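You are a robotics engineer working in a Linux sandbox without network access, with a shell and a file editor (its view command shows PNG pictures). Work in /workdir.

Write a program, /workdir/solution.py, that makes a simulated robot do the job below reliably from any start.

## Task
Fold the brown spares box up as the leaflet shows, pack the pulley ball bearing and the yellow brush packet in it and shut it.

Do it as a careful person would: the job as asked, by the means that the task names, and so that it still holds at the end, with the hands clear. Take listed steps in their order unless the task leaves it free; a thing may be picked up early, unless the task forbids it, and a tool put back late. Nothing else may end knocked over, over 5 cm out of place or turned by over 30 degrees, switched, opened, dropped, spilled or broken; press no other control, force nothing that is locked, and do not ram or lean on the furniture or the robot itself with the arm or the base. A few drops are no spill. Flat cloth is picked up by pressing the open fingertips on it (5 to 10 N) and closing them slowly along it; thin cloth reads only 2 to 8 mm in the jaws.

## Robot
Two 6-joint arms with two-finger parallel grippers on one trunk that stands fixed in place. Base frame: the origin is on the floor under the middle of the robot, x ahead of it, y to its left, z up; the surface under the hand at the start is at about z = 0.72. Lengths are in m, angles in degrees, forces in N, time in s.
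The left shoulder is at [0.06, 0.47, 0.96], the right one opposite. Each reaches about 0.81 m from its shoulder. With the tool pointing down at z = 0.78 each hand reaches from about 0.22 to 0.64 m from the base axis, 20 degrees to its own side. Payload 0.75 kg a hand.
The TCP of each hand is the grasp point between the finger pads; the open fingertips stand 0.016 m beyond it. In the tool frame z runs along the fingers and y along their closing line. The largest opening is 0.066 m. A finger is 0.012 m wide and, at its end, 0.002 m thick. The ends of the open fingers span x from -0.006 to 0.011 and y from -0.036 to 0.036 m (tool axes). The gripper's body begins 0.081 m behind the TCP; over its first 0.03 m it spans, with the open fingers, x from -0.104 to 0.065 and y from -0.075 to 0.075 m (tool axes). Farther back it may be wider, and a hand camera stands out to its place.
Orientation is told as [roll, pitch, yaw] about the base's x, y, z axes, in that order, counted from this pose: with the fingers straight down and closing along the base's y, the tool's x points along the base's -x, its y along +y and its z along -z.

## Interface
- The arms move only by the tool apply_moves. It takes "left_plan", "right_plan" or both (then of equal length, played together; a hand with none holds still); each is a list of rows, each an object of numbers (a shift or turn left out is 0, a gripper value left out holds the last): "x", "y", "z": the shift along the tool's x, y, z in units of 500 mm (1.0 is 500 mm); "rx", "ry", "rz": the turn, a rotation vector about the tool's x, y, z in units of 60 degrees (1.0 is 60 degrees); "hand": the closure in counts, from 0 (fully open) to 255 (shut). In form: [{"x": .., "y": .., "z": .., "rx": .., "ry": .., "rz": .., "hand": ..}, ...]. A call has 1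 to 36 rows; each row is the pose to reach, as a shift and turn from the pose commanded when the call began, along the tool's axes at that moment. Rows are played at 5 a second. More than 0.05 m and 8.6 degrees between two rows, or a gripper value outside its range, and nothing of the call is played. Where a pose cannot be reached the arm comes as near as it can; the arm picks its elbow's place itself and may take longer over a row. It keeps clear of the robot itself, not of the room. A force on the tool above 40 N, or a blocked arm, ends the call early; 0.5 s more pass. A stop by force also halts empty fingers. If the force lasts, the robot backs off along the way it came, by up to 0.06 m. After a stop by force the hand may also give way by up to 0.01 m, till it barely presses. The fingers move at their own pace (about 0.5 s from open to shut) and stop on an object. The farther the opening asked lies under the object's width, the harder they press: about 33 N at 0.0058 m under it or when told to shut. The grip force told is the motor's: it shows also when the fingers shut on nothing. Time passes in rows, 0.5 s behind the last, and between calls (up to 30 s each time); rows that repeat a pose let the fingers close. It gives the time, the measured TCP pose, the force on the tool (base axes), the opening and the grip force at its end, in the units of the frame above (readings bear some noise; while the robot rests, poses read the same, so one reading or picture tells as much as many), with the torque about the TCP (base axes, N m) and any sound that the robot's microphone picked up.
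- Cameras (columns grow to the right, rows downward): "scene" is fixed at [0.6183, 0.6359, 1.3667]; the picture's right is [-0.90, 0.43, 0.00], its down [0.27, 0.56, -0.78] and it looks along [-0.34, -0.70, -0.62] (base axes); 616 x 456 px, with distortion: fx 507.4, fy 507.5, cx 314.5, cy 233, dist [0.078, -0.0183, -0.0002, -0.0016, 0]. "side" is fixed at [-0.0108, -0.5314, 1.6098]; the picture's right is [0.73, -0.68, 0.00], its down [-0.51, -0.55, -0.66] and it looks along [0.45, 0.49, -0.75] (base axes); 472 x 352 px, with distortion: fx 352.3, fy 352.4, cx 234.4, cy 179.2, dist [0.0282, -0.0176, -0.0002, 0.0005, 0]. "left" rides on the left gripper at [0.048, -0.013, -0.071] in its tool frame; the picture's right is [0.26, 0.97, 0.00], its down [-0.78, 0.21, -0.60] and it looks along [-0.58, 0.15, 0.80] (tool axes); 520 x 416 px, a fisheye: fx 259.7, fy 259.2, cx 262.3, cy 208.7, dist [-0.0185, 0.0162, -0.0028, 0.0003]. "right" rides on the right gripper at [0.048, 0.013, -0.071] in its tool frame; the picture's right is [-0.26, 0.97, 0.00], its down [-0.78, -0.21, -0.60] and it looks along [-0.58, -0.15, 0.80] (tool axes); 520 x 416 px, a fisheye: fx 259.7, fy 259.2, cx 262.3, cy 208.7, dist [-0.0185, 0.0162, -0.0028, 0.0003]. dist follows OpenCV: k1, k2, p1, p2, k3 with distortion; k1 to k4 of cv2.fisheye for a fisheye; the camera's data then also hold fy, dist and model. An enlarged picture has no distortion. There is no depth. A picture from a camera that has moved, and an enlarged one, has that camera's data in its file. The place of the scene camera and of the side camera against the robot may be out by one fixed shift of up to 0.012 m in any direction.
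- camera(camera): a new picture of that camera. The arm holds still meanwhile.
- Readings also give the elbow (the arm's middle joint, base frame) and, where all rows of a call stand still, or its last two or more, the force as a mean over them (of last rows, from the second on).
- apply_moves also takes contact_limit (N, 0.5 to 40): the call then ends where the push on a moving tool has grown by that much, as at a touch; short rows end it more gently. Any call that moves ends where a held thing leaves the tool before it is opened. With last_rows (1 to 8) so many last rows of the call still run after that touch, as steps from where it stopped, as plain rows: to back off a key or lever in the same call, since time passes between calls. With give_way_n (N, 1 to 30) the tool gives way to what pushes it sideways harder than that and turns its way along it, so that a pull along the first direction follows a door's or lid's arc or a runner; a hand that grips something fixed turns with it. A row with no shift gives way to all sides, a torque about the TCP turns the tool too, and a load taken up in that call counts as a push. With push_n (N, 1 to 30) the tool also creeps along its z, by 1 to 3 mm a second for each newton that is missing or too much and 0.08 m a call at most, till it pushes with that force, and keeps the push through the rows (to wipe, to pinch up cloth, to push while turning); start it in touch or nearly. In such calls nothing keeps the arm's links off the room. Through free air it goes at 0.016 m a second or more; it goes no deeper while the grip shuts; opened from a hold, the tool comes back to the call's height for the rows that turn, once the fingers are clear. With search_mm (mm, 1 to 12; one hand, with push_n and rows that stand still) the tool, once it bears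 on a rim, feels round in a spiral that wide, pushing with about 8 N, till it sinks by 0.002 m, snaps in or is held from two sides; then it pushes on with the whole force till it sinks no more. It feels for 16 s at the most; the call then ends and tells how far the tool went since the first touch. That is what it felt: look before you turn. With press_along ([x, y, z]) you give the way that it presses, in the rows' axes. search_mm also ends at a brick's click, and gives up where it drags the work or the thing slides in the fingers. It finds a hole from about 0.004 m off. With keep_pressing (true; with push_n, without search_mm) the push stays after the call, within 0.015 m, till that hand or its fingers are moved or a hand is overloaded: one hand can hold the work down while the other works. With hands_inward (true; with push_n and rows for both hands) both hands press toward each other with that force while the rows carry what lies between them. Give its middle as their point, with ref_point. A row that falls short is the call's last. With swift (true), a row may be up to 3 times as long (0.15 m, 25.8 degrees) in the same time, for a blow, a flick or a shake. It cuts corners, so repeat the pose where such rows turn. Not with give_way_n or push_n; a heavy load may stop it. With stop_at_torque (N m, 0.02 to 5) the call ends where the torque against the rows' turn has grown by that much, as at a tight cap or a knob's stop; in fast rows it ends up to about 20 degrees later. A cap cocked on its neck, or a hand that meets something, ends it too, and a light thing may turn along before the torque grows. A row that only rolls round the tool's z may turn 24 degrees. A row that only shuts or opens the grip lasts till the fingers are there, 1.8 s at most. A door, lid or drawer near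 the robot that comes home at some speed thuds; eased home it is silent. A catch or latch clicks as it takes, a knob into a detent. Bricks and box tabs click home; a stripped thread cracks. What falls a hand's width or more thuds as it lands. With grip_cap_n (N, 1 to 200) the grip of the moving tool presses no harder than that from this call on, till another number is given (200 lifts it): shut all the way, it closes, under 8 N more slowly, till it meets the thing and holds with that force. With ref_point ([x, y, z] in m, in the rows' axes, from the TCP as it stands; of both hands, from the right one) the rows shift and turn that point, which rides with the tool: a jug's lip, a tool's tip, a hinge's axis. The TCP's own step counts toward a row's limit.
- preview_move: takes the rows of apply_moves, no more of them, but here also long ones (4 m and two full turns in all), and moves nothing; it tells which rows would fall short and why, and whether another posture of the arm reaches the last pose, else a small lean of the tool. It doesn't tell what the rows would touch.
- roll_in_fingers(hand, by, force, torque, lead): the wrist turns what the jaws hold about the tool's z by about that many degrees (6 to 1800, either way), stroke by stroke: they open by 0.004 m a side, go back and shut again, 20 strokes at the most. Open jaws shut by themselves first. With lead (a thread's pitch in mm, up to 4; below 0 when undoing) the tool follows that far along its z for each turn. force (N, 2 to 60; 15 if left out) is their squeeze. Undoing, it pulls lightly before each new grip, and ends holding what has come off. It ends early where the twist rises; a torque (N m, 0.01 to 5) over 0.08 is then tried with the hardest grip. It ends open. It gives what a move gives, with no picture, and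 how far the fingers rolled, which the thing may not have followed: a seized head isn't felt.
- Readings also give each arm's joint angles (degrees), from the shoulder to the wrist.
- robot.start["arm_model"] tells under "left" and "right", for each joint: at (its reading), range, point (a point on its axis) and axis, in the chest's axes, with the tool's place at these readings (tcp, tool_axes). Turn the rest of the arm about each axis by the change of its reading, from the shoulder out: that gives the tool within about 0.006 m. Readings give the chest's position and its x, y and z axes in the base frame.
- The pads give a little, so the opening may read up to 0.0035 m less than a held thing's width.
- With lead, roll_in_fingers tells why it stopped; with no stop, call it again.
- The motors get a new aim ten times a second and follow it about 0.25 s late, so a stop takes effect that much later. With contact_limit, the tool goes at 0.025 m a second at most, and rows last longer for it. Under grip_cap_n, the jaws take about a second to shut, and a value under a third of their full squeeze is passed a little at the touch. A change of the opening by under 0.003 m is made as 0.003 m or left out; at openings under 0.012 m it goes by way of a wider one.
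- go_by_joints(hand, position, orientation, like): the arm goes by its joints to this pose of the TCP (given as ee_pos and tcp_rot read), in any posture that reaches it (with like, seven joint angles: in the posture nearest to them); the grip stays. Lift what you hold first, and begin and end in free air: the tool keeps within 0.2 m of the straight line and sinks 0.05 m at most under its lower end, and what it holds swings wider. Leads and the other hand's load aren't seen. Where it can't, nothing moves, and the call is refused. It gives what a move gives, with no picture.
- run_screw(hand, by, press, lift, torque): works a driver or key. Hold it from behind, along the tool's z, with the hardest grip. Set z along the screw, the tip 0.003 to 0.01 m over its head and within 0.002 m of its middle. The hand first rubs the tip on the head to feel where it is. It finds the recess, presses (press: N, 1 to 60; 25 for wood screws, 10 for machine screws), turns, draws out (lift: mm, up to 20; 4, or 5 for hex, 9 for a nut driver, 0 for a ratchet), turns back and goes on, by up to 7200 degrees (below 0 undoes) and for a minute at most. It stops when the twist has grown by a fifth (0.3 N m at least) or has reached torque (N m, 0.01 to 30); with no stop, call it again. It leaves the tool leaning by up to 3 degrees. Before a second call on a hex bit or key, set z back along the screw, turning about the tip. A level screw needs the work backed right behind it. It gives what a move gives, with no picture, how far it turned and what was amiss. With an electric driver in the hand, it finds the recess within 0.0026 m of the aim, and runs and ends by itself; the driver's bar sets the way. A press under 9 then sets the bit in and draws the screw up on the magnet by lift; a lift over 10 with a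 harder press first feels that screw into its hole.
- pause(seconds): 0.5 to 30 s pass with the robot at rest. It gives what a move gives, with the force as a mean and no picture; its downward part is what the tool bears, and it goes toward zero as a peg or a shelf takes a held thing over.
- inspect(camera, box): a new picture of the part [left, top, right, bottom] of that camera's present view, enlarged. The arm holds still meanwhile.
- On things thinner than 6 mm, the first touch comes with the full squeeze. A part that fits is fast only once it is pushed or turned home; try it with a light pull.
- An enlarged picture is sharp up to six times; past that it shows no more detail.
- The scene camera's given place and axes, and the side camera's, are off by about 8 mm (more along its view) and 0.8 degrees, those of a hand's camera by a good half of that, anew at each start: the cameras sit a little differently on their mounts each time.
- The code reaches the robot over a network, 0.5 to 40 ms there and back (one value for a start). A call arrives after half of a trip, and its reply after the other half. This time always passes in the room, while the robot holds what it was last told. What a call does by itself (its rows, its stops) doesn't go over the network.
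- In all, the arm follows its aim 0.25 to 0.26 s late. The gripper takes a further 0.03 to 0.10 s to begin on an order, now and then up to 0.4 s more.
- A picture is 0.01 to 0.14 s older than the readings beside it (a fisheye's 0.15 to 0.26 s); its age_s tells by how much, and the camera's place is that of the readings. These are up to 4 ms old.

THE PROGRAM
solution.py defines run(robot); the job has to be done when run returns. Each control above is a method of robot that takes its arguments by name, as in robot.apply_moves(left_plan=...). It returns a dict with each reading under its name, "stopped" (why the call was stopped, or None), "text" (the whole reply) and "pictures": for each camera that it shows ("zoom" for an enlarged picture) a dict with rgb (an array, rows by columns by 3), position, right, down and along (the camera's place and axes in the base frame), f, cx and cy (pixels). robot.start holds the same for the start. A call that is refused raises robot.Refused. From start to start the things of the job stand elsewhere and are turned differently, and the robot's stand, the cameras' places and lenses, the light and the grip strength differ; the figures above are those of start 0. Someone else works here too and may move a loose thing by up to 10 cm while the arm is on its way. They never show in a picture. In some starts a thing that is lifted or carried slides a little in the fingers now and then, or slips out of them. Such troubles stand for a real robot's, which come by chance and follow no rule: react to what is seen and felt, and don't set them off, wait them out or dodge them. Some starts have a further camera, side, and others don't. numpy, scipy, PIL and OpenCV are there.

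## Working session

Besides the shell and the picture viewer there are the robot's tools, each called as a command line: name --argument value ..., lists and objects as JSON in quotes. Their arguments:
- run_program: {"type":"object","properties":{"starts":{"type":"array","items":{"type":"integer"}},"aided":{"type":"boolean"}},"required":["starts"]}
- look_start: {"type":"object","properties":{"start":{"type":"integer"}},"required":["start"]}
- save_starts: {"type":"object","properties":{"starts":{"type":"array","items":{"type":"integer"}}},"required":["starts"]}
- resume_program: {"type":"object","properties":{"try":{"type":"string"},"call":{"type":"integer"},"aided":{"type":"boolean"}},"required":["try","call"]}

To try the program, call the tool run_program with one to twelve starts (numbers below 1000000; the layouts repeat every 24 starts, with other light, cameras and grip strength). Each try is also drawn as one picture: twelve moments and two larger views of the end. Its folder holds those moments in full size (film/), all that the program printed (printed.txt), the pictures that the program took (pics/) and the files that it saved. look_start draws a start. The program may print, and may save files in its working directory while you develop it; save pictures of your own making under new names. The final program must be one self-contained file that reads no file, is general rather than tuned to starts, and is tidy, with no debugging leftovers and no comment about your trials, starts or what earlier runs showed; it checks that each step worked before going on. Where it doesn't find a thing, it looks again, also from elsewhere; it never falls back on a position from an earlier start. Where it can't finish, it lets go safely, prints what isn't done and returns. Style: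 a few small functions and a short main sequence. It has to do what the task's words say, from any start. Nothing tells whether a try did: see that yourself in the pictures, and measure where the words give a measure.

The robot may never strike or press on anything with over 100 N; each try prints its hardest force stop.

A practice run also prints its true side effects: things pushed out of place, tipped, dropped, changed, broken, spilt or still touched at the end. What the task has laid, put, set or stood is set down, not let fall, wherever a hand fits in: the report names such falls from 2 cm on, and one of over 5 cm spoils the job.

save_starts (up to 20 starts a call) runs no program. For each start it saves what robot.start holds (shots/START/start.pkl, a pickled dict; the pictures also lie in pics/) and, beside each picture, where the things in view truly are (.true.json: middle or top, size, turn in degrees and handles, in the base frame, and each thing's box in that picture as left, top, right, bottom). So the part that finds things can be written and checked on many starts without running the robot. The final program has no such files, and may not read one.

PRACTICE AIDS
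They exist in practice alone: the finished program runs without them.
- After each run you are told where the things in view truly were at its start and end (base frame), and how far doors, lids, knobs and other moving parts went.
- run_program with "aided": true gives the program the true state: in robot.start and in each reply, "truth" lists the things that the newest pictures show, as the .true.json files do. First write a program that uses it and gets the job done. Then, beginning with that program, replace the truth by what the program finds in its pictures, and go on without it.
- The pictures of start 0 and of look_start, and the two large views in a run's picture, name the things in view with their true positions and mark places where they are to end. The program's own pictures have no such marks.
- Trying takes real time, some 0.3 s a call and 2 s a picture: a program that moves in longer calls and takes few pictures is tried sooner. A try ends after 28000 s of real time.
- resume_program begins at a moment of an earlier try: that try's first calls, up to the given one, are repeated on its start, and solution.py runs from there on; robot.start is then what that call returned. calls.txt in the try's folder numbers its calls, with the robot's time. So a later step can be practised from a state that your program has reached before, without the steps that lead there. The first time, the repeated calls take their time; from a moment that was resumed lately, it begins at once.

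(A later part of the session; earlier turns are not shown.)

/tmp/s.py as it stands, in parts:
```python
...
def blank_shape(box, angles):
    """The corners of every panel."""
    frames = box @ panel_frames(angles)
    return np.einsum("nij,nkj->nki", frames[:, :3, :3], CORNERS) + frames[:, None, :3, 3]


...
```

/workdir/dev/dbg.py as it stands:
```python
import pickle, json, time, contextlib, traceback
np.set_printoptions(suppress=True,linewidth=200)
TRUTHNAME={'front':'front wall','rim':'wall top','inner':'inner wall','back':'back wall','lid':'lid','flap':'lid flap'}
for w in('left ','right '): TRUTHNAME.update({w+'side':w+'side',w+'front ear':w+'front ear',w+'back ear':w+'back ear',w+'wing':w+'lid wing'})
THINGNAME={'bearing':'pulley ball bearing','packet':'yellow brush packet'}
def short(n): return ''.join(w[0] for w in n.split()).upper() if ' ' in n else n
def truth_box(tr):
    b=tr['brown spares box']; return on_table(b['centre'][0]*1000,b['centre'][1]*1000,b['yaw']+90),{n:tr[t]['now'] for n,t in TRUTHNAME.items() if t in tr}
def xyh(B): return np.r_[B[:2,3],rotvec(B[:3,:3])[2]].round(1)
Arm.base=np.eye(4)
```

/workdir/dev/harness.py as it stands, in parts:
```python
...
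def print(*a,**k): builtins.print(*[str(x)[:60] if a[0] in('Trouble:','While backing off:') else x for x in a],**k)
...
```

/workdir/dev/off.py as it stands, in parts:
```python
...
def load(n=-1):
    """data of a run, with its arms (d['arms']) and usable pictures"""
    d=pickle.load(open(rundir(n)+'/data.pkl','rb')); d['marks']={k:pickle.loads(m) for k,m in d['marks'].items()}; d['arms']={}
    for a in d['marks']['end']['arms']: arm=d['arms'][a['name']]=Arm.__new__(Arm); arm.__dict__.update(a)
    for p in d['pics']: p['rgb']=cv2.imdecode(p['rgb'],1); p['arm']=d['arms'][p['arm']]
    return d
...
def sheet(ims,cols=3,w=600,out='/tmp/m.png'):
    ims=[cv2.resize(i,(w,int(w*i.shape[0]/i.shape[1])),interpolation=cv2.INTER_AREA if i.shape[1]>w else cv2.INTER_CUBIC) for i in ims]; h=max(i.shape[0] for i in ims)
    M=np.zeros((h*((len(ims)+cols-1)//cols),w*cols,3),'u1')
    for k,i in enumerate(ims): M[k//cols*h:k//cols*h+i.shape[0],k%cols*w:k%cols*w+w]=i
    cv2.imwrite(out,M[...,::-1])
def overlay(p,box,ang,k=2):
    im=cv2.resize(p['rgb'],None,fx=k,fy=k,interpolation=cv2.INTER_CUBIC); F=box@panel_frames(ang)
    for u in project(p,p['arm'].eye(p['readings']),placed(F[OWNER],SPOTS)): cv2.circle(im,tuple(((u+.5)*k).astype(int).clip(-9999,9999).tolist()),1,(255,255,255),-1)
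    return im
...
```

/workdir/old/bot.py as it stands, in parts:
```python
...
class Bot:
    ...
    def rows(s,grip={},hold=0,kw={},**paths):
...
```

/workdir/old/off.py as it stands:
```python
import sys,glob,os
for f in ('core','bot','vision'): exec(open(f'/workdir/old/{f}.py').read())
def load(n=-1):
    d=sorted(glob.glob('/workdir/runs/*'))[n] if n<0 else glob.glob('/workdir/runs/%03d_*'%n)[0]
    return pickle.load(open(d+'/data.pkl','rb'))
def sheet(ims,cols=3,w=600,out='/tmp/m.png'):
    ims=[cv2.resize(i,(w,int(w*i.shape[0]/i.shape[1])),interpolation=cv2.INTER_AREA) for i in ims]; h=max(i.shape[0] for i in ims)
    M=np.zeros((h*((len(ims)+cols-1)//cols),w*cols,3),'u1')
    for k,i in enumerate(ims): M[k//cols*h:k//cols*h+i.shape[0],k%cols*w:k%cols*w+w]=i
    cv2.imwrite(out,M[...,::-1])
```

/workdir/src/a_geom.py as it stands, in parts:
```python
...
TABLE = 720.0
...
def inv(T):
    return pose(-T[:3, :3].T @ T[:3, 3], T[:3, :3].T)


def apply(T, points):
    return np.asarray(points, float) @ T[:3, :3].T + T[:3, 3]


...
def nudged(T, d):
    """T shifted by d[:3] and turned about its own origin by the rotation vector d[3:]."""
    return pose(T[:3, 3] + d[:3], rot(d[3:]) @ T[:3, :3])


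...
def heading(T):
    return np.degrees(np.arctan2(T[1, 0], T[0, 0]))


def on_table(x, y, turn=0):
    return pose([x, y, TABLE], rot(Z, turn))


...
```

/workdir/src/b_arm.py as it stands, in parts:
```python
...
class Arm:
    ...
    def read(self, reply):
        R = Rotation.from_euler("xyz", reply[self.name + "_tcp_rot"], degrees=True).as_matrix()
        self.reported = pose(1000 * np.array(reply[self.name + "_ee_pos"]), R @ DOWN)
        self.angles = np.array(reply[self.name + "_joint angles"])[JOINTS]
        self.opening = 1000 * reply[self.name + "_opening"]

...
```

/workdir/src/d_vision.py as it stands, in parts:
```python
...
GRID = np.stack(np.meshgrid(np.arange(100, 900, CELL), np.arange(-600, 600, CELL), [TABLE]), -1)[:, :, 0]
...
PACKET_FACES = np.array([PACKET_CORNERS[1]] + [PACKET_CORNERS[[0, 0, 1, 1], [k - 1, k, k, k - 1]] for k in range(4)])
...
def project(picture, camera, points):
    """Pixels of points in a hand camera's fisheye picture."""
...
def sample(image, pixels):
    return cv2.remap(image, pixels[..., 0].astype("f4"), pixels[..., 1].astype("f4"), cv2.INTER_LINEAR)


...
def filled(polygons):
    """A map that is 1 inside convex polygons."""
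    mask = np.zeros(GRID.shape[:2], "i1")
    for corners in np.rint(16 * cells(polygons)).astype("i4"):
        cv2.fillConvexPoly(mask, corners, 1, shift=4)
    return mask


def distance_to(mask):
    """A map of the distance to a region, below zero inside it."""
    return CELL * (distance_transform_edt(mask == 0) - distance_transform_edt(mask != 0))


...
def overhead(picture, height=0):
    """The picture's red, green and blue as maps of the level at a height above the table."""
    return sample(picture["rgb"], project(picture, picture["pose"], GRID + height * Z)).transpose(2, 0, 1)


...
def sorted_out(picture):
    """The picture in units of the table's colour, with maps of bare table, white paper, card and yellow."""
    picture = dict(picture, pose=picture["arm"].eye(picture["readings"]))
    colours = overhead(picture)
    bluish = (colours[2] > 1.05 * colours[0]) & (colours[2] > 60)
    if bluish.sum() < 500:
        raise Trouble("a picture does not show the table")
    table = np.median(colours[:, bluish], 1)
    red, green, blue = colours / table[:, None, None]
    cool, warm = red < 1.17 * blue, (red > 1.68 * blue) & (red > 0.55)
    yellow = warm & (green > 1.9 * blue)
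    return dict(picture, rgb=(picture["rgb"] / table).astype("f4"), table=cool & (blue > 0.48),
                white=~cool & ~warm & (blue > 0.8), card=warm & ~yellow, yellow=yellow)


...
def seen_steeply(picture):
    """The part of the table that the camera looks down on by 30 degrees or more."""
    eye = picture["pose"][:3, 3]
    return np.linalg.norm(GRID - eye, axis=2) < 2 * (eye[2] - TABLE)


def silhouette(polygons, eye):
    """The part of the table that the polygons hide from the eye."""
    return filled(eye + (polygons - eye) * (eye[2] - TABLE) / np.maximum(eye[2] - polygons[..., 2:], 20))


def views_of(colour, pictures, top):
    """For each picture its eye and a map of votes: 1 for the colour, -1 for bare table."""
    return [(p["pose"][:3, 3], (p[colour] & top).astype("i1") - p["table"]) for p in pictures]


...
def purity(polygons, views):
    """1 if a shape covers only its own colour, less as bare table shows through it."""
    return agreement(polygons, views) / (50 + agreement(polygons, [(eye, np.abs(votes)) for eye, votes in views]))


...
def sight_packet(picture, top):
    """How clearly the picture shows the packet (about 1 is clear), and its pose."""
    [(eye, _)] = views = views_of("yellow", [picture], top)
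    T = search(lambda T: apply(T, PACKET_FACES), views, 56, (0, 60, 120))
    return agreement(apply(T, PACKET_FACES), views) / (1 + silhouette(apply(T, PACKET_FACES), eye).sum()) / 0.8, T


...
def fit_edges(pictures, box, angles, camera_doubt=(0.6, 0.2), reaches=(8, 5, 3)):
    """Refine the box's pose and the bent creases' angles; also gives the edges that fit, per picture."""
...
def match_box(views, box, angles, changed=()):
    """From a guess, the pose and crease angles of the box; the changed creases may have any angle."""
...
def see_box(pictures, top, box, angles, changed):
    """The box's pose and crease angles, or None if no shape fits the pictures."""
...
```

```bash
cd /workdir && grep -A12 "STEP 14" runs/075_start60/log.txt; cat > /tmp/t2.py <<'E'
exec(open('/workdir/dev/off.py').read())
d=load('075_start60'); top=d['maps'][0]
ps=[p for p in d['pics'] if 496<p['n']<=504]
ims=[]
for p in ps:
    q=sorted_out(p); c,T=sight_packet(q,top&seen_steeply(q)); print(p['n'],p['arm'].name,c,xyh(T),q['pose'][:3,3].round())
    ims.append(p['rgb'])
sheet(ims,2,520)
E
python /tmp/t2.py
```

```text
STEP 14 pack the packet call 496 t=1024
  #499 spot packet 0.51 NO 
Trouble: the packet is no longer where it was
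  #510 look [277.2  85.3 -11.7] off [ 5.2  0.3 -0.7] pur 0.99 RW=89(96) RBE=85(90) RS=86(90)
  #513 spot packet 1.08 [ 473.3 -255.7  -48. ] off [5.3 0.3] 2
  #516 spot packet 0.48 NO 
Trouble: the packet is no longer where it was
  #527 look [277.   85.  -11.6] off [ 5.   0.  -0.6] pur 0.99 RW=89(96) RBE=85(90)
  #530 spot packet 1.07 [ 473.3 -256.   -48. ] off [5.3 0. ] 2
  #533 spot packet 0.54 NO 
Trouble: the packet is no longer where it was
  #544 look [277.1  84.7 -11.5] off [ 5.1 -0.3 -0.5] pur 0.99 RW=88(96) RBE=85(90)
  #547 spot packet 1.10 [ 473.3 -256.   -52. ] off [5.3 0. ] -2
499 right 0.5065266742338251 [ 474.2 -256.8  -48.8] [ 510. -318.  859.]
```

View /tmp/m.png

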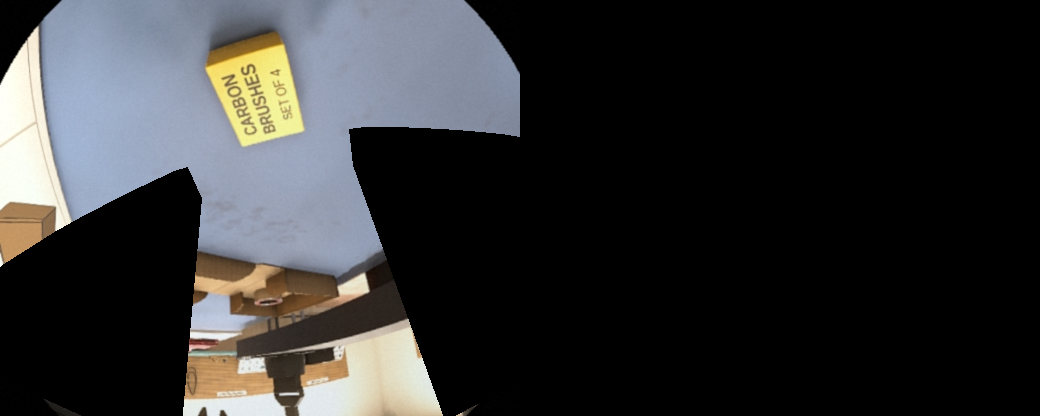

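```bash
cd /workdir && cat > /tmp/t2.py <<'E'
exec(open('/workdir/dev/off.py').read())
from collections import defaultdict
out=[]
for r in sorted(glob.glob('/workdir/runs/07[05]_*')):
    d=load(r.split('/')[-1]); top=d['maps'][0]; rows=[]; cards=[]
    for p in d['pics'][14:]:
        t=p['truth'].get('yellow brush packet')
        q=sorted_out(p)
        c=np.array(t['centre'])*1000; c[2]=TABLE+22; eye=q['pose'][:3,3]
        if np.linalg.norm(c-eye)<230 and np.linalg.norm((c-eye)[:2])<110 and len(rows)<6:
            pts=c+np.array([(x,y,0) for x in range(-12,13,3) for y in range(-12,13,3)]); px=project(q,q['pose'],pts)
            v=sample(q['rgb'],px[None])[0]; raw=sample(p['rgb'],px[None])[0]; k=v.sum(1)>np.median(v.sum(1)); 
            if k.any():
                v=np.median(v[k],0); raw=np.median(raw[k],0)
                if v[0]>1.3*v[2]: rows.append('%.2f,%.2f(%d)'%(v[0]/v[2],v[1]/v[2],raw[0]))
    for p in d['pics'][14:40:3]:
        q=sorted_out(p); B,a=truth_box(p['truth']); m=distance_to(filled(blank_shape(B,a)))<-15; col=overhead(q); m&=q['card']
        if m.sum()>200: cards.append([np.percentile(col[0][m]/col[2][m],[2,50,98]),np.percentile(col[1][m]/col[2][m],[2,50,98]),np.percentile(col[1][m]/col[0][m],[2,50,98])])
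    print(r[14:],*rows,'card',*np.mean(cards,0).round(2))
E
python /tmp/t2.py 2>&1 | grep -v Warn
```

```text
070_start42 6.43,4.45(221) card [2.2  2.3  2.42] [1.61 1.66 1.72] [0.71 0.72 0.73]
070_start44 5.56,3.99(249) 3.22,2.64(255) card [2.15 2.28 2.44] [1.59 1.66 1.73] [0.71 0.73 0.74]
070_start46 4.66,3.50(254) 2.31,1.98(249) card [2.01 2.15 2.37] [1.56 1.61 1.7 ] [0.72 0.75 0.78]
070_start47 5.63,3.97(234) 3.35,2.70(253) card [2.15 2.27 2.42] [1.59 1.65 1.73] [0.71 0.73 0.74]
070_start48 5.81,4.07(202) 3.21,2.57(254) card [2.15 2.26 2.43] [1.57 1.63 1.71] [0.7  0.72 0.73]
070_start49 4.46,3.33(243) 3.77,2.93(254) card [2.21 2.31 2.48] [1.61 1.66 1.73] [0.7  0.72 0.73]
070_start51 5.44,3.87(239) 3.15,2.50(251) card [2.17 2.31 2.51] [1.6  1.68 1.76] [0.7  0.73 0.74]
070_start52 7.06,4.97(182) 3.56,2.80(236) card [2.13 2.26 2.45] [1.59 1.66 1.75] [0.71 0.73 0.75]
070_start54 4.09,3.17(217) 2.43,2.15(254) card [2.07 2.18 2.35] [1.56 1.61 1.69] [0.71 0.74 0.76]
070_start57 6.28,4.51(221) card [2.15 2.28 2.47] [1.59 1.66 1.75] [0.7  0.73 0.75]
070_start65 2.57,2.26(251) card [2.09 2.23 2.42] [1.58 1.64 1.73] [0.71 0.74 0.76]
070_start69 3.34,2.64(249) card [2.19 2.3  2.49] [1.61 1.67 1.75] [0.7  0.73 0.74]
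075_start50 5.25,3.75(234) 6.48,4.52(208) card [2.21 2.33 2.48] [1.62 1.68 1.75] [0.7  0.72 0.74]
075_start53 3.44,2.79(251) 3.65,2.90(240) card [2.17 2.29 2.46] [1.61 1.67 1.75] [0.7  0.73 0.75]
075_start55 2.90,2.45(250) card [2.12 2.25 2.45] [1.6  1.66 1.74] [0.71 0.74 0.76]
075_start56 5.20,3.71(249) 2.77,2.34(254) card [2.12 2.24 2.41] [1.57 1.64 1.72] [0.71 0.73 0.75]
075_start58 5.11,3.74(229) 4.96,3.66(238) card [2.16 2.27 2.44] [1.59 1.65 1.73] [0.7  0.73 0.74]
075_start59 5.51,3.94(231) 4.58,3.41(225) card [2.22 2.34 2.52] [1.62 1.68 1.76] [0.69 0.72 0.73]
075_start60 2.45,2.04(251) 1.94,1.80(244) 1.87,1.76(255) 1.98,1.82(247) 1.94,1.79(232) 1.94,1.81(255) card [2.08 2.21 2.39] [1.58 1.64 1.72] [0.72 0.74 0.76]
075_start61 4.37,3.27(245) 4.70,3.35(222) card [2.19 2.33 2.48] [1.6  1.68 1.74] [0.7  0.72 0.74]
075_start63 5.63,3.95(209) 3.24,2.72(254) card [2.16 2.28 2.47] [1.6  1.67 1.75] [0.7  0.73 0.75]
075_start66 5.85,4.05(218) 4.44,3.29(252) card [2.21 2.34 2.52] [1.63 1.7  1.76] [0.7  0.72 0.74]
075_start67 5.71,4.17(214) 4.54,3.37(211) card [2.18 2.3  2.51] [1.6  1.67 1.76] [0.7  0.73 0.74]
075_start70 4.73,3.47(231) 2.84,2.30(241) card [2.05 2.18 2.37] [1.56 1.62 1.7 ] [0.71 0.74 0.77]
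```

```bash
cd /workdir && for t in packet bearing; do grep -h "spot $t" runs/07[05]_*/log.txt | awk '{print $4}' | sort -n | head -30 | tr '\n' ' '; echo; done; cat > /tmp/t2.py <<'E'
exec(open('/workdir/dev/off.py').read())
for r in ('075_start60','070_start46','070_start54','075_start66','075_start61'):
    d=load(r); top=d['maps'][0]; W=[]
    for p in d['pics'][:30]:
        q=sorted_out(p); col=overhead(q); m=binary_opening(q['white']&top&(d['maps'][1]<0),iterations=3)
        if m.sum()>200: W.append(np.c_[col[0][m]/col[2][m],col[1][m]/col[2][m]])
    W=np.concatenate(W); print(r,np.percentile(W,[1,50,99],axis=0).T.round(2).tolist(),np.percentile(W[:,1]-.6*W[:,0],[1,50,99]).round(2))
E
python /tmp/t2.py
```

```text
0.48 0.49 0.50 0.51 0.51 0.51 0.54 0.78 0.93 1.04 1.06 1.06 1.07 1.07 1.07 1.07 1.07 1.07 1.07 1.08 1.08 1.08 1.08 1.08 1.09 1.09 1.09 1.09 1.09 1.10 
0.23 0.32 0.43 0.44 0.55 1.17 1.43 1.56 1.65 1.75 1.77 1.81 1.85 1.87 1.87 1.91 1.91 1.93 1.93 1.95 1.95 1.95 1.95 1.99 2.00 2.00 2.02 2.03 2.04 2.05 
075_start60 [[1.17, 1.3, 1.57], [1.12, 1.21, 1.33]] [0.38 0.42 0.46]
070_start46 [[1.23, 1.38, 1.6], [1.13, 1.23, 1.33]] [0.37 0.4  0.43]
070_start54 [[1.25, 1.44, 1.6], [1.14, 1.26, 1.34]] [0.37 0.39 0.42]
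075_start66 [[1.31, 1.49, 1.59], [1.18, 1.29, 1.33]] [0.37 0.39 0.44]
075_start61 [[1.22, 1.52, 1.65], [1.12, 1.28, 1.34]] [0.35 0.37 0.4 ]
```

```bash
cd /workdir && python - <<'E'
p='src/d_vision.py'; s=open(p).read()
s=s.replace("    yellow = warm & (green > 1.9 * blue)\n","    yellow = (red > 1.5 * blue) & (red > 0.55) & (green > np.minimum(1.9 * blue, 0.52 * blue + 0.6 * red))\n")
open(p,'w').write(s)
E
grep -E "spot bearing (0\.|1\.[0-4])|spot packet 0\.[6-9]" runs/07[05]_*/log.txt; cat > /tmp/t2.py <<'E'
exec(open('/workdir/dev/off.py').read())
for r in sorted(glob.glob('/workdir/runs/075_*')):
    d=load(r.split('/')[-1]); top=d['maps'][0]; good=[]; bad=[]
    for p in d['pics']:
        t=p['truth'].get('yellow brush packet'); q=sorted_out(p)
        c=np.array(t['centre'])*1000; eye=q['pose'][:3,3]
        if p['n']%3 and np.linalg.norm((c-eye)[:2])>110: continue
        cl,T=sight_packet(q,top&seen_steeply(q)); e=np.linalg.norm((T[:3,3]-c)[:2])
        (good if e<15 else bad).append(cl)
    print(r[14:],np.sort(good).round(2)[:8],len(good),'bad',np.sort(bad).round(2)[-3:])
E
python /tmp/t2.py
```

```text
runs/070_start42/log.txt:  #46 spot bearing 0.44 NO 
runs/070_start46/log.txt:  #46 spot bearing 1.43 [295. 235.   0.] off [4. 0.] 0
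runs/070_start46/log.txt:  #544 spot packet 0.93 [ 499.  -249.7  -44. ] off [ 5.  -0.7] 2
runs/070_start52/log.txt:  #46 spot bearing 0.43 NO 
runs/075_start55/log.txt:  #46 spot packet 0.78 [ 270.3 -276.1  128. ] off [-6.7 -1.1] -2
runs/075_start58/log.txt:  #46 spot bearing 1.17 [324.7 260.7   0. ] off [ 5.7 -2.3] 0
runs/075_start60/log.txt:  #46 spot bearing 0.32 NO 
runs/075_start66/log.txt:  #46 spot bearing 0.55 [367.3 319.    0. ] off [8.3 1. ] 0
runs/075_start67/log.txt:  #46 spot bearing 0.23 NO 
075_start50 [0.09 0.41 0.84 1.   1.05 1.06 1.08 1.09] 16 bad [0.48 0.52 0.53]
075_start53 [1.01 1.1  1.11 1.11 1.12 1.12 1.14 1.15] 15 bad [0.16 0.17 0.17]
075_start55 [0.45 0.77 0.79 0.89 1.1  1.1  1.1  1.1 ] 24 bad [0.1  0.11 0.18]
075_start56 [0.1  1.08 1.1  1.1  1.11 1.16 1.23 1.24] 8 bad [0.2  0.23 0.27]
075_start58 [0.02 0.02 0.12 0.25 0.43 1.04 1.08 1.1 ] 15 bad [0.33 0.4  0.47]
075_start59 [0.69 0.7  0.75 0.75 1.11 1.14 1.14 1.15] 12 bad [0.5  0.54 0.6 ]
075_start60 [0.02 0.05 0.24 0.37 1.09 1.1  1.1  1.1 ] 21 bad [0.4  0.41 0.48]
075_start61 [0.61 0.93 1.03 1.1  1.1  1.11 1.11 1.11] 24 bad [0.01 0.08 0.08]
075_start63 [1.02 1.03 1.03 1.03 1.03 1.04 1.04 1.05] 23 bad [0.09 0.55 0.55]
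075_start66 [0.91 0.96 0.99 0.99 1.05 1.06 1.06 1.07] 20 bad [0.54 0.54 0.67]
075_start67 [0.21 0.53 0.55 0.56 0.59 0.6  0.64 0.67] 17 bad [0.2  0.22 0.43]
075_start70 [0.09 0.18 0.22 0.23 0.24 0.27 0.91 1.06] 19 bad [0.35 0.45 0.89]
```

```bash
cd /workdir && cat > /tmp/t2.py <<'E'
exec(open('/workdir/dev/off.py').read())
ims=[]
for r in ('70','66','59','63','50'):
    d=load('075_start'+r); top=d['maps'][0]; k=0
    for p in d['pics']:
        t=p['truth'].get('yellow brush packet'); c=np.array(t['centre'])*1000; q=sorted_out(p); eye=q['pose'][:3,3]
        if p['n']%3 and np.linalg.norm((c-eye)[:2])>110: continue
        cl,T=sight_packet(q,top&seen_steeply(q)); e=np.linalg.norm((T[:3,3]-c)[:2])
        if e>15 and cl>.5:
            print(r,p['n'],'%.2f'%cl,xyh(T),c.round())
            if k==0:
                im=p['rgb'].copy(); 
                for u in project(q,q['pose'],apply(T,PACKET_FACES[0])): cv2.circle(im,tuple(u.astype(int).tolist()),2,(255,0,0),-1)
                ims.append(im)
            k+=1
sheet(ims,3,520)
E
python /tmp/t2.py
```

```text
70 690 0.89 [313.   95.8   4. ] [346. -31. 734.]
66 489 0.67 [343.7 -77.7 -20. ] [ 518. -230.  731.]
66 522 0.54 [288.3 152.7 -12. ] [ 518. -230.  731.]
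66 540 0.54 [293.3 152.7 168. ] [ 518. -230.  731.]
59 165 0.60 [347.   87.7  13. ] [ 419. -336.  731.]
59 447 0.54 [290.  157.3  -8. ] [ 419. -336.  731.]
63 384 0.55 [361.3 -84.  -12. ] [ 363. -315.  731.]
63 402 0.55 [365.7 -84.  -16. ] [ 363. -315.  731.]
50 426 0.52 [284.3 157.7  -6.3] [ 522. -235.  731.]
50 477 0.53 [283.8 159.3  -8. ] [ 522. -235.  731.]
```

View /tmp/m.png

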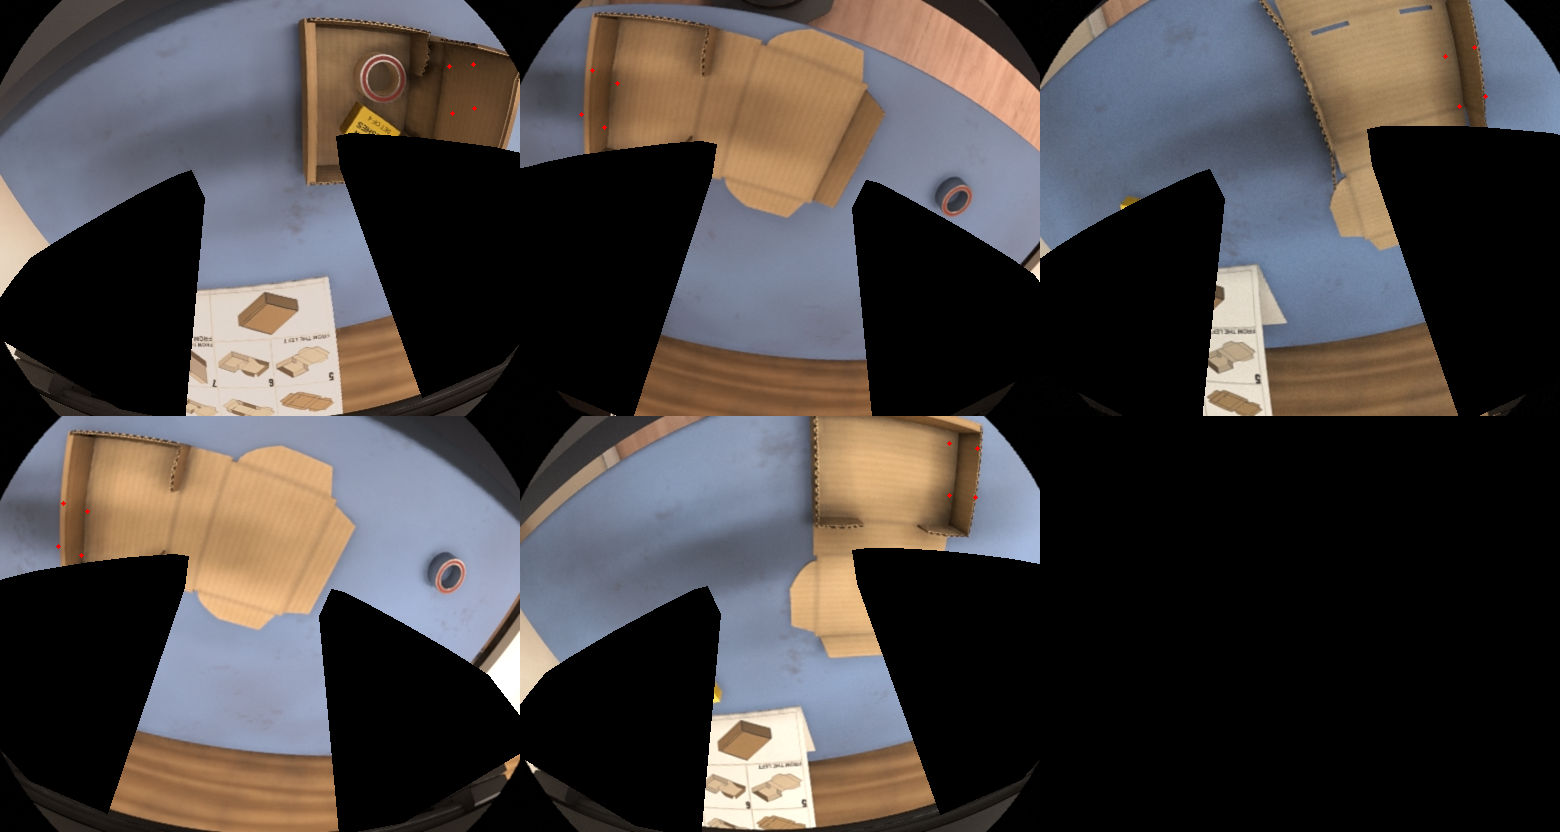

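```bash
cd /workdir && cat > /tmp/t2.py <<'E'
exec(open('/workdir/dev/off.py').read())
H={k:np.zeros((300,400)) for k in('card','packet','table')}; Hd={k:np.zeros((300,400)) for k in H}
for r in sorted(glob.glob('/workdir/runs/075_*')):
    d=load(r.split('/')[-1]); top=d['maps'][0]
    for p in d['pics'][14::2]:
        q=sorted_out(p); eye=q['pose'][:3,3]; col=overhead(q); t=p['truth']['yellow brush packet']; B,a=truth_box(p['truth'])
        st=seen_steeply(q)
        P=distance_to(silhouette(apply(on_table(*np.array(t['centre'][:2])*1000,t['yaw']),PACKET_FACES),eye)); C=distance_to(silhouette(blank_shape(B,a),eye))
        b=np.linalg.norm(GRID[...,:2]-np.array(p['truth']['pulley ball bearing']['centre'][:2])*1000,axis=2)
        for k,m in(('card',(C<-10)&(P>15)&(b>60)),('packet',(P<-8)&(C>10)),('table',(P>20)&(C>20)&(b>60)&(d['maps'][1]>150)&top)):
            m=m&st&(col[0]>.1); R,G,Bl=col[:,m]
            H[k]+=np.histogram2d(G/R,Bl/R,(300,400),((.3,1.3),(0,1.33)))[0]
            Hd[k]+=np.histogram2d(R,Bl/R,(300,400),((0,3),(0,1.33)))[0]
def im(H):
    a=np.dstack([np.log1p(H[k])/np.log1p(H[k].max())*255 for k in('card','packet','table')]).astype('u1')[::-1].copy(); return a
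a=im(H); 
for x in np.arange(0,1.3,.01): cv2.circle(a,(int(x*300),int(300-(.6+.52*x-.3)*300)),0,(255,255,255))
sheet([a,im(Hd)],2,800); pickle.dump((H,Hd),open('/tmp/H.pkl','wb'))
E
python /tmp/t2.py
```

```text
(no output)
```

View /tmp/m.png

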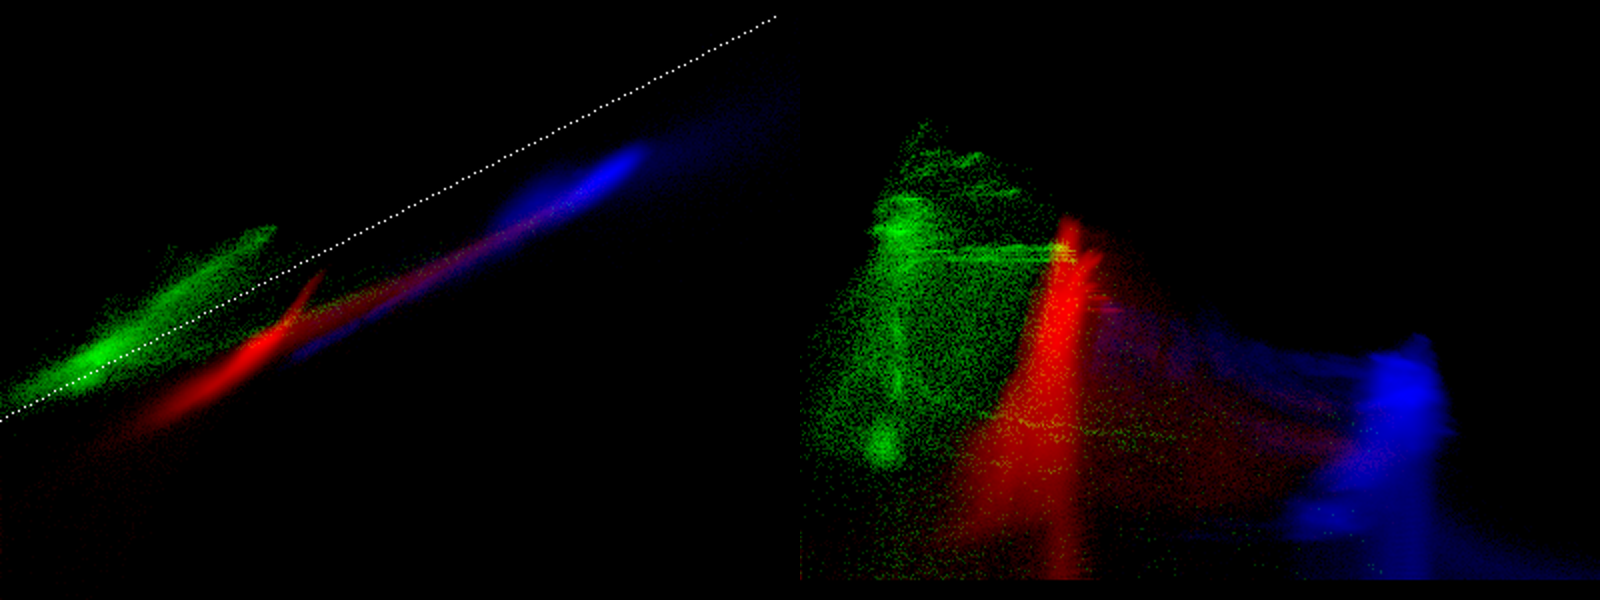

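```bash
cd /workdir && python - <<'E'
p='src/d_vision.py'; s=open(p).read()
s=s.replace("""    cool, warm = red < 1.17 * blue, (red > 1.68 * blue) & (red > 0.55)
    yellow = (red > 1.5 * blue) & (red > 0.55) & (green > np.minimum(1.9 * blue, 0.52 * blue + 0.6 * red))
""","""    cool, warm = red < 1.17 * blue, (red > 1.68 * blue) & (red > 0.4)
    yellow = (red > 1.5 * blue) & (red > 0.55) & (green > 0.65 * blue + 0.525 * red)
""")
open(p,'w').write(s)
E
cat > /tmp/t2.py <<'E'
exec(open('/workdir/dev/off.py').read())
for r in sorted(glob.glob('/workdir/runs/075_*')):
    d=load(r.split('/')[-1]); top=d['maps'][0]; good=[]; bad=[]; E=[]
    for p in d['pics']:
        t=p['truth'].get('yellow brush packet'); q=sorted_out(p)
        c=np.array(t['centre'])*1000; eye=q['pose'][:3,3]
        if p['n']%3 and np.linalg.norm((c-eye)[:2])>110: continue
        cl,T=sight_packet(q,top&seen_steeply(q)); e=np.linalg.norm((T[:3,3]-c)[:2])
        (good if e<15 else bad).append(cl)
        if cl>.55: E.append((heading(T)-t['yaw']+90)%180-90)
    print(r[14:],np.sort(good).round(2)[:8],len(good),'bad',np.sort(bad).round(2)[-3:],np.sort(np.abs(E)).round()[-4:])
E
python /tmp/t2.py > /tmp/o2.txt &
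cat > dev/lidsee.py <<'E'
exec(open('/workdir/dev/off.py').read())
# vision of the lid stage, from a wrong prior
for r in sorted(glob.glob('/workdir/runs/07[05]_*')):
    d=load(r.split('/')[-1]); top=d['maps'][0]
    if 16 not in d['marks']: continue
    m=d['marks'][16]; ps=[p for p in d['pics'] if p['n']>=m['n']-2]; out=[]
    B0,_=truth_box(m['truth']); C=m['job']['box']@inv(B0)
    for a,b in zip(ps[::2],ps[1::2]):
        B,t=truth_box(b['truth']); pics=[sorted_out(a),sorted_out(b)]
        for prior in (dict(back=51,lid=42),dict(back=88,lid=92,flap=86)):
            s=see_box(pics,top,nudged(C@B,np.r_[0,8,0,0,0,1]),{**m['job']['angles'],**prior},sys.argv[1].split(','))
            out.append('%.0f/%.0f/%.0f'%tuple(s[1][k] for k in('back','lid','flap')) if s else 'NONE')
        out.append('(%.0f/%.0f/%.0f) |'%tuple(t[k] for k in('back','lid','flap')))
    print(r[14:],*out)
E
python dev/lidsee.py back,lid,flap; wait; cat /tmp/o2.txt
```

```text
070_start44 42/-8/42 20/23/22 (36/0/38) | 85/91/61 85/92/86 (87/94/86) |
070_start46 4/47/-16 4/47/-16 (35/0/42) | 55/36/36 57/29/58 (50/36/47) | 44/46/32 44/46/32 (50/36/47) | NONE 54/39/86 (51/42/51) | 53/40/41 55/36/86 (51/41/51) | 55/37/45 75/17/86 (51/43/52) | 53/40/45 77/15/86 (51/43/52) | NONE 56/38/86 (51/43/52) | 51/42/45 77/15/86 (51/44/54) | 51/42/45 77/14/86 (51/44/54) | 55/38/49 56/38/86 (51/44/54) | 83/44/103 83/84/86 (85/80/86) |
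070_start47 47/-13/42 24/19/24 (36/0/38) | 87/102/58 90/92/86 (90/94/86) |
070_start48 35/3/39 22/21/25 (36/0/40) | 83/115/43 84/92/86 (87/93/86) |
070_start49 12/36/11 38/-2/39 (36/0/40) | 87/85/58 88/92/62 (87/96/84) |
070_start51 44/-9/45 38/-1/42 (37/0/42) | 89/84/56 86/91/86 (87/93/86) |
070_start52 9/40/-2 9/40/-2 (36/0/38) | 53/42/48 89/-0/78 (51/42/57) | 53/38/48 76/14/86 (51/42/57) | 85/110/49 86/91/86 (86/91/88) |
070_start54 12/40/-16 12/40/-16 (36/0/38) | 85/91/57 86/91/86 (87/93/86) |
070_start57 36/1/39 27/14/34 (36/0/39) | 86/91/60 86/91/86 (87/93/86) |
070_start65 8/40/-2 27/13/32 (35/0/38) | 86/84/56 86/92/86 (87/92/87) |
070_start69 10/42/-8 12/40/-12 (37/0/39) | 86/90/58 87/91/86 (87/92/87) |
075_start50 10/41/0 39/-3/41 (36/0/41) | 86/90/59 88/92/60 (86/91/88) |
075_start53 40/-5/41 39/-4/40 (36/0/38) | 87/89/61 87/84/58 (87/94/85) |
075_start55 14/34/10 14/34/10 (36/0/41) | 89/87/61 86/91/86 (87/94/85) |
075_start56 11/38/7 11/38/7 (36/0/40) | 86/105/54 86/91/86 (87/93/86) |
075_start58 22/24/21 38/-1/40 (36/0/40) | 89/85/60 89/92/61 (87/94/86) |
075_start59 13/36/0 13/36/0 (36/0/38) | 90/87/62 86/91/86 (87/92/87) |
075_start61 10/42/-12 10/42/-16 (36/0/41) | 88/88/60 88/89/86 (87/94/85) |
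075_start63 42/-7/41 37/-1/39 (36/0/39) | 87/86/58 87/90/86 (87/94/86) |
075_start66 12/36/6 12/36/6 (36/0/39) | 86/87/59 89/88/62 (86/91/88) | 89/84/53 89/84/53 (87/96/83) | 87/115/42 88/90/61 (87/96/83) |
075_start67 26/17/24 13/40/-16 (36/0/38) | 85/91/59 86/91/60 (87/94/86) |
075_start70 41/-7/42 22/19/26 (35/0/39) | 53/40/46 79/13/86 (51/44/51) | 55/45/20 54/53/-10 (52/46/52) | 52/47/27 56/41/86 (51/45/52) | 85/82/61 85/82/61 (85/80/86) | 53/46/40 53/44/86 (51/46/54) | 50/50/20 55/42/86 (50/46/54) | 53/47/22 54/53/-10 (52/47/54) | 55/45/23 55/53/-8 (52/47/54) | 52/47/28 55/43/86 (52/47/54) | 53/47/21 54/53/-10 (52/47/54) |
075_start50 [0.07 0.08 0.09 0.13 0.41 0.72 0.92 1.03] 19 bad [0. 0. 0.] [1. 2. 2. 4.]
075_start53 [0.13 0.92 1.06 1.07 1.07 1.07 1.09 1.12] 16 bad [0. 0. 0.] [ 4.  5.  7. 11.]
075_start55 [0.41 0.69 0.76 0.81 1.06 1.07 1.07 1.07] 24 bad [0. 0. 0.] [ 2.  2.  3. 18.]
075_start56 [0.08 1.04 1.04 1.07 1.12 1.13 1.15 1.21] 8 bad [0. 0. 0.] [1. 2. 3. 3.]
075_start58 [0.01 0.03 0.03 0.03 0.04 0.04 0.05 0.05] 21 bad [0.   0.01 0.43] [1. 2. 2. 2.]
075_start59 [0.1  0.1  0.62 0.66 0.71 0.72 1.03 1.07] 14 bad [0. 0. 0.] [ 1.  2.  3. 43.]
075_start60 [0.01 0.04 0.15 0.22 0.36 1.07 1.08 1.08] 22 bad [0. 0. 0.] [2. 2. 2. 2.]
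075_start61 [0.56 0.81 0.97 1.04 1.04 1.04 1.04 1.05] 24 bad [0. 0. 0.] [2. 3. 5. 7.]
075_start63 [0.97 0.97 0.97 0.97 0.98 0.98 0.98 0.99] 23 bad [0. 0. 0.] [2. 2. 2. 6.]
075_start66 [0.27 0.34 0.91 0.94 0.97 1.   1.02 1.03] 22 bad [0. 0. 0.] [2. 2. 2. 3.]
075_start67 [0.19 0.43 0.51 0.53 0.56 0.59 0.6  0.65] 17 bad [0. 0. 0.] [1. 1. 2. 4.]
075_start70 [0.09 0.19 0.2  0.22 0.22 0.28 0.61 0.78] 20 bad [0. 0. 0.] [2. 3. 7. 8.]
```

```bash
cd /workdir && python dev/lidsee.py back,lid
```

```text
070_start44 31/6/37 37/-2/86 (36/0/38) | 85/116/39 85/92/86 (87/94/86) |
070_start46 31/7/40 39/-5/86 (35/0/42) | 56/34/43 57/27/86 (50/36/47) | 52/36/41 57/30/86 (50/36/47) | NONE 54/39/86 (51/42/51) | 50/41/43 55/36/86 (51/41/51) | NONE 51/42/86 (51/43/52) | NONE 55/39/86 (51/43/52) | 55/38/43 56/38/86 (51/43/52) | 52/42/43 55/39/86 (51/44/54) | NONE 56/38/86 (51/44/54) | 52/42/43 54/40/86 (51/44/54) | 81/93/43 83/84/86 (85/80/86) |
070_start47 38/-1/38 36/1/86 (36/0/38) | 89/112/41 90/92/86 (90/94/86) |
070_start48 35/3/39 40/-3/86 (36/0/40) | 86/114/42 84/92/86 (87/93/86) |
070_start49 38/-2/40 41/-6/86 (36/0/40) | 87/110/43 87/91/86 (87/96/84) |
070_start51 41/-6/44 42/-7/86 (37/0/42) | 85/110/46 86/91/86 (87/93/86) |
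070_start52 33/4/38 41/-7/86 (36/0/38) | 53/44/42 54/39/86 (51/42/57) | 53/41/42 55/39/86 (51/42/57) | 85/114/43 86/91/86 (86/91/88) |
070_start54 39/-3/39 39/-2/86 (36/0/38) | 87/114/41 86/91/86 (87/93/86) |
070_start57 38/-1/40 37/-0/86 (36/0/39) | 86/113/43 86/91/86 (87/93/86) |
070_start65 32/5/38 38/-3/86 (35/0/38) | 85/114/41 86/92/86 (87/92/87) |
070_start69 40/-4/41 42/-7/86 (37/0/39) | 86/115/43 87/91/86 (87/92/87) |
075_start50 41/-6/43 38/-1/86 (36/0/41) | 86/111/46 86/92/86 (86/91/88) |
075_start53 34/3/39 37/-1/86 (36/0/38) | 88/111/42 87/92/86 (87/94/85) |
075_start55 36/1/41 41/-7/86 (36/0/41) | 86/112/45 86/91/86 (87/94/85) |
075_start56 37/-0/40 38/-1/86 (36/0/40) | 86/114/41 87/92/86 (87/93/86) |
075_start58 38/-2/40 41/-5/86 (36/0/40) | 86/110/44 86/91/86 (87/94/86) |
075_start59 38/-1/38 40/-3/86 (36/0/38) | 88/113/40 86/91/86 (87/92/87) |
075_start61 37/-0/40 39/-4/86 (36/0/41) | 84/113/43 88/89/86 (87/94/85) |
075_start63 36/1/39 40/-5/86 (36/0/39) | 87/113/42 86/91/86 (87/94/86) |
075_start66 38/-3/40 38/-2/86 (36/0/39) | 86/112/41 87/80/86 (86/91/88) | 91/86/41 89/74/86 (87/96/83) | 87/112/41 89/78/86 (87/96/83) |
075_start67 36/2/37 38/-1/86 (36/0/38) | 86/114/41 86/91/86 (87/94/86) |
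075_start70 31/7/38 38/-3/86 (35/0/39) | 50/45/40 52/42/86 (51/44/51) | 54/41/40 55/42/86 (52/46/52) | 54/43/40 56/41/86 (51/45/52) | 81/93/41 80/88/86 (85/80/86) | 53/46/40 53/44/86 (51/46/54) | 54/43/40 55/42/86 (50/46/54) | 53/43/40 55/43/86 (52/47/54) | 54/43/40 53/44/86 (52/47/54) | 54/45/40 55/43/86 (52/47/54) | 53/42/40 54/43/86 (52/47/54) |
```

```bash
cd /workdir && cat > /tmp/t2.py <<'E'
exec(open('/workdir/dev/off.py').read())
ims=[]
for r,k,prior in(('075_start66',1,dict(back=88,lid=92,flap=86)),('070_start46',3,dict(back=51,lid=42))):
    d=load(r); top=d['maps'][0]; m=d['marks'][16]; ps=[p for p in d['pics'] if p['n']>=m['n']-2]
    B0,_=truth_box(m['truth']); C=m['job']['box']@inv(B0); a,b=ps[2*k:2*k+2]
    B,t=truth_box(b['truth']); pics=[sorted_out(a),sorted_out(b)]; views=views_of('card',pics,top)
    f,now,edges=fit_edges(pics,*match_box(views,C@B,{**m['job']['angles'],**prior},['back','lid']))
    print(r,purity(blank_shape(f,now),views),[len(e[0]) for e in edges],xyh(f)-xyh(C@B),{short(n):(round(now[n]),round(t[n])) for n in now})
    ims+=[overlay(p,f,now)[:560,300:1040] for p in(a,b)]
sheet(ims,2,740)
E
python /tmp/t2.py
```

```text
075_start66 0.9927475592747559 [46, 39] [ 0.2 -0.4  0.4] {'back': (87, 86), 'lid': (91, 91), 'LW': (97, 95), 'RW': (92, 94), 'flap': (86, 88), 'front': (88, 89), 'rim': (80, 84), 'inner': (99, 95), 'RBE': (85, 89), 'RFE': (88, 90), 'LBE': (89, 89), 'LFE': (88, 90), 'RS': (87, 90), 'LS': (85, 88)}
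070_start46 0.9316057536239996 [39, 40] [-0.3 -1.   0. ] {'back': (49, 51), 'lid': (41, 42), 'LW': (97, 94), 'RW': (91, 92), 'flap': (43, 51), 'front': (87, 89), 'rim': (80, 88), 'inner': (99, 91), 'RBE': (87, 89), 'RFE': (89, 90), 'LBE': (88, 89), 'LFE': (89, 90), 'RS': (87, 90), 'LS': (85, 89)}
```

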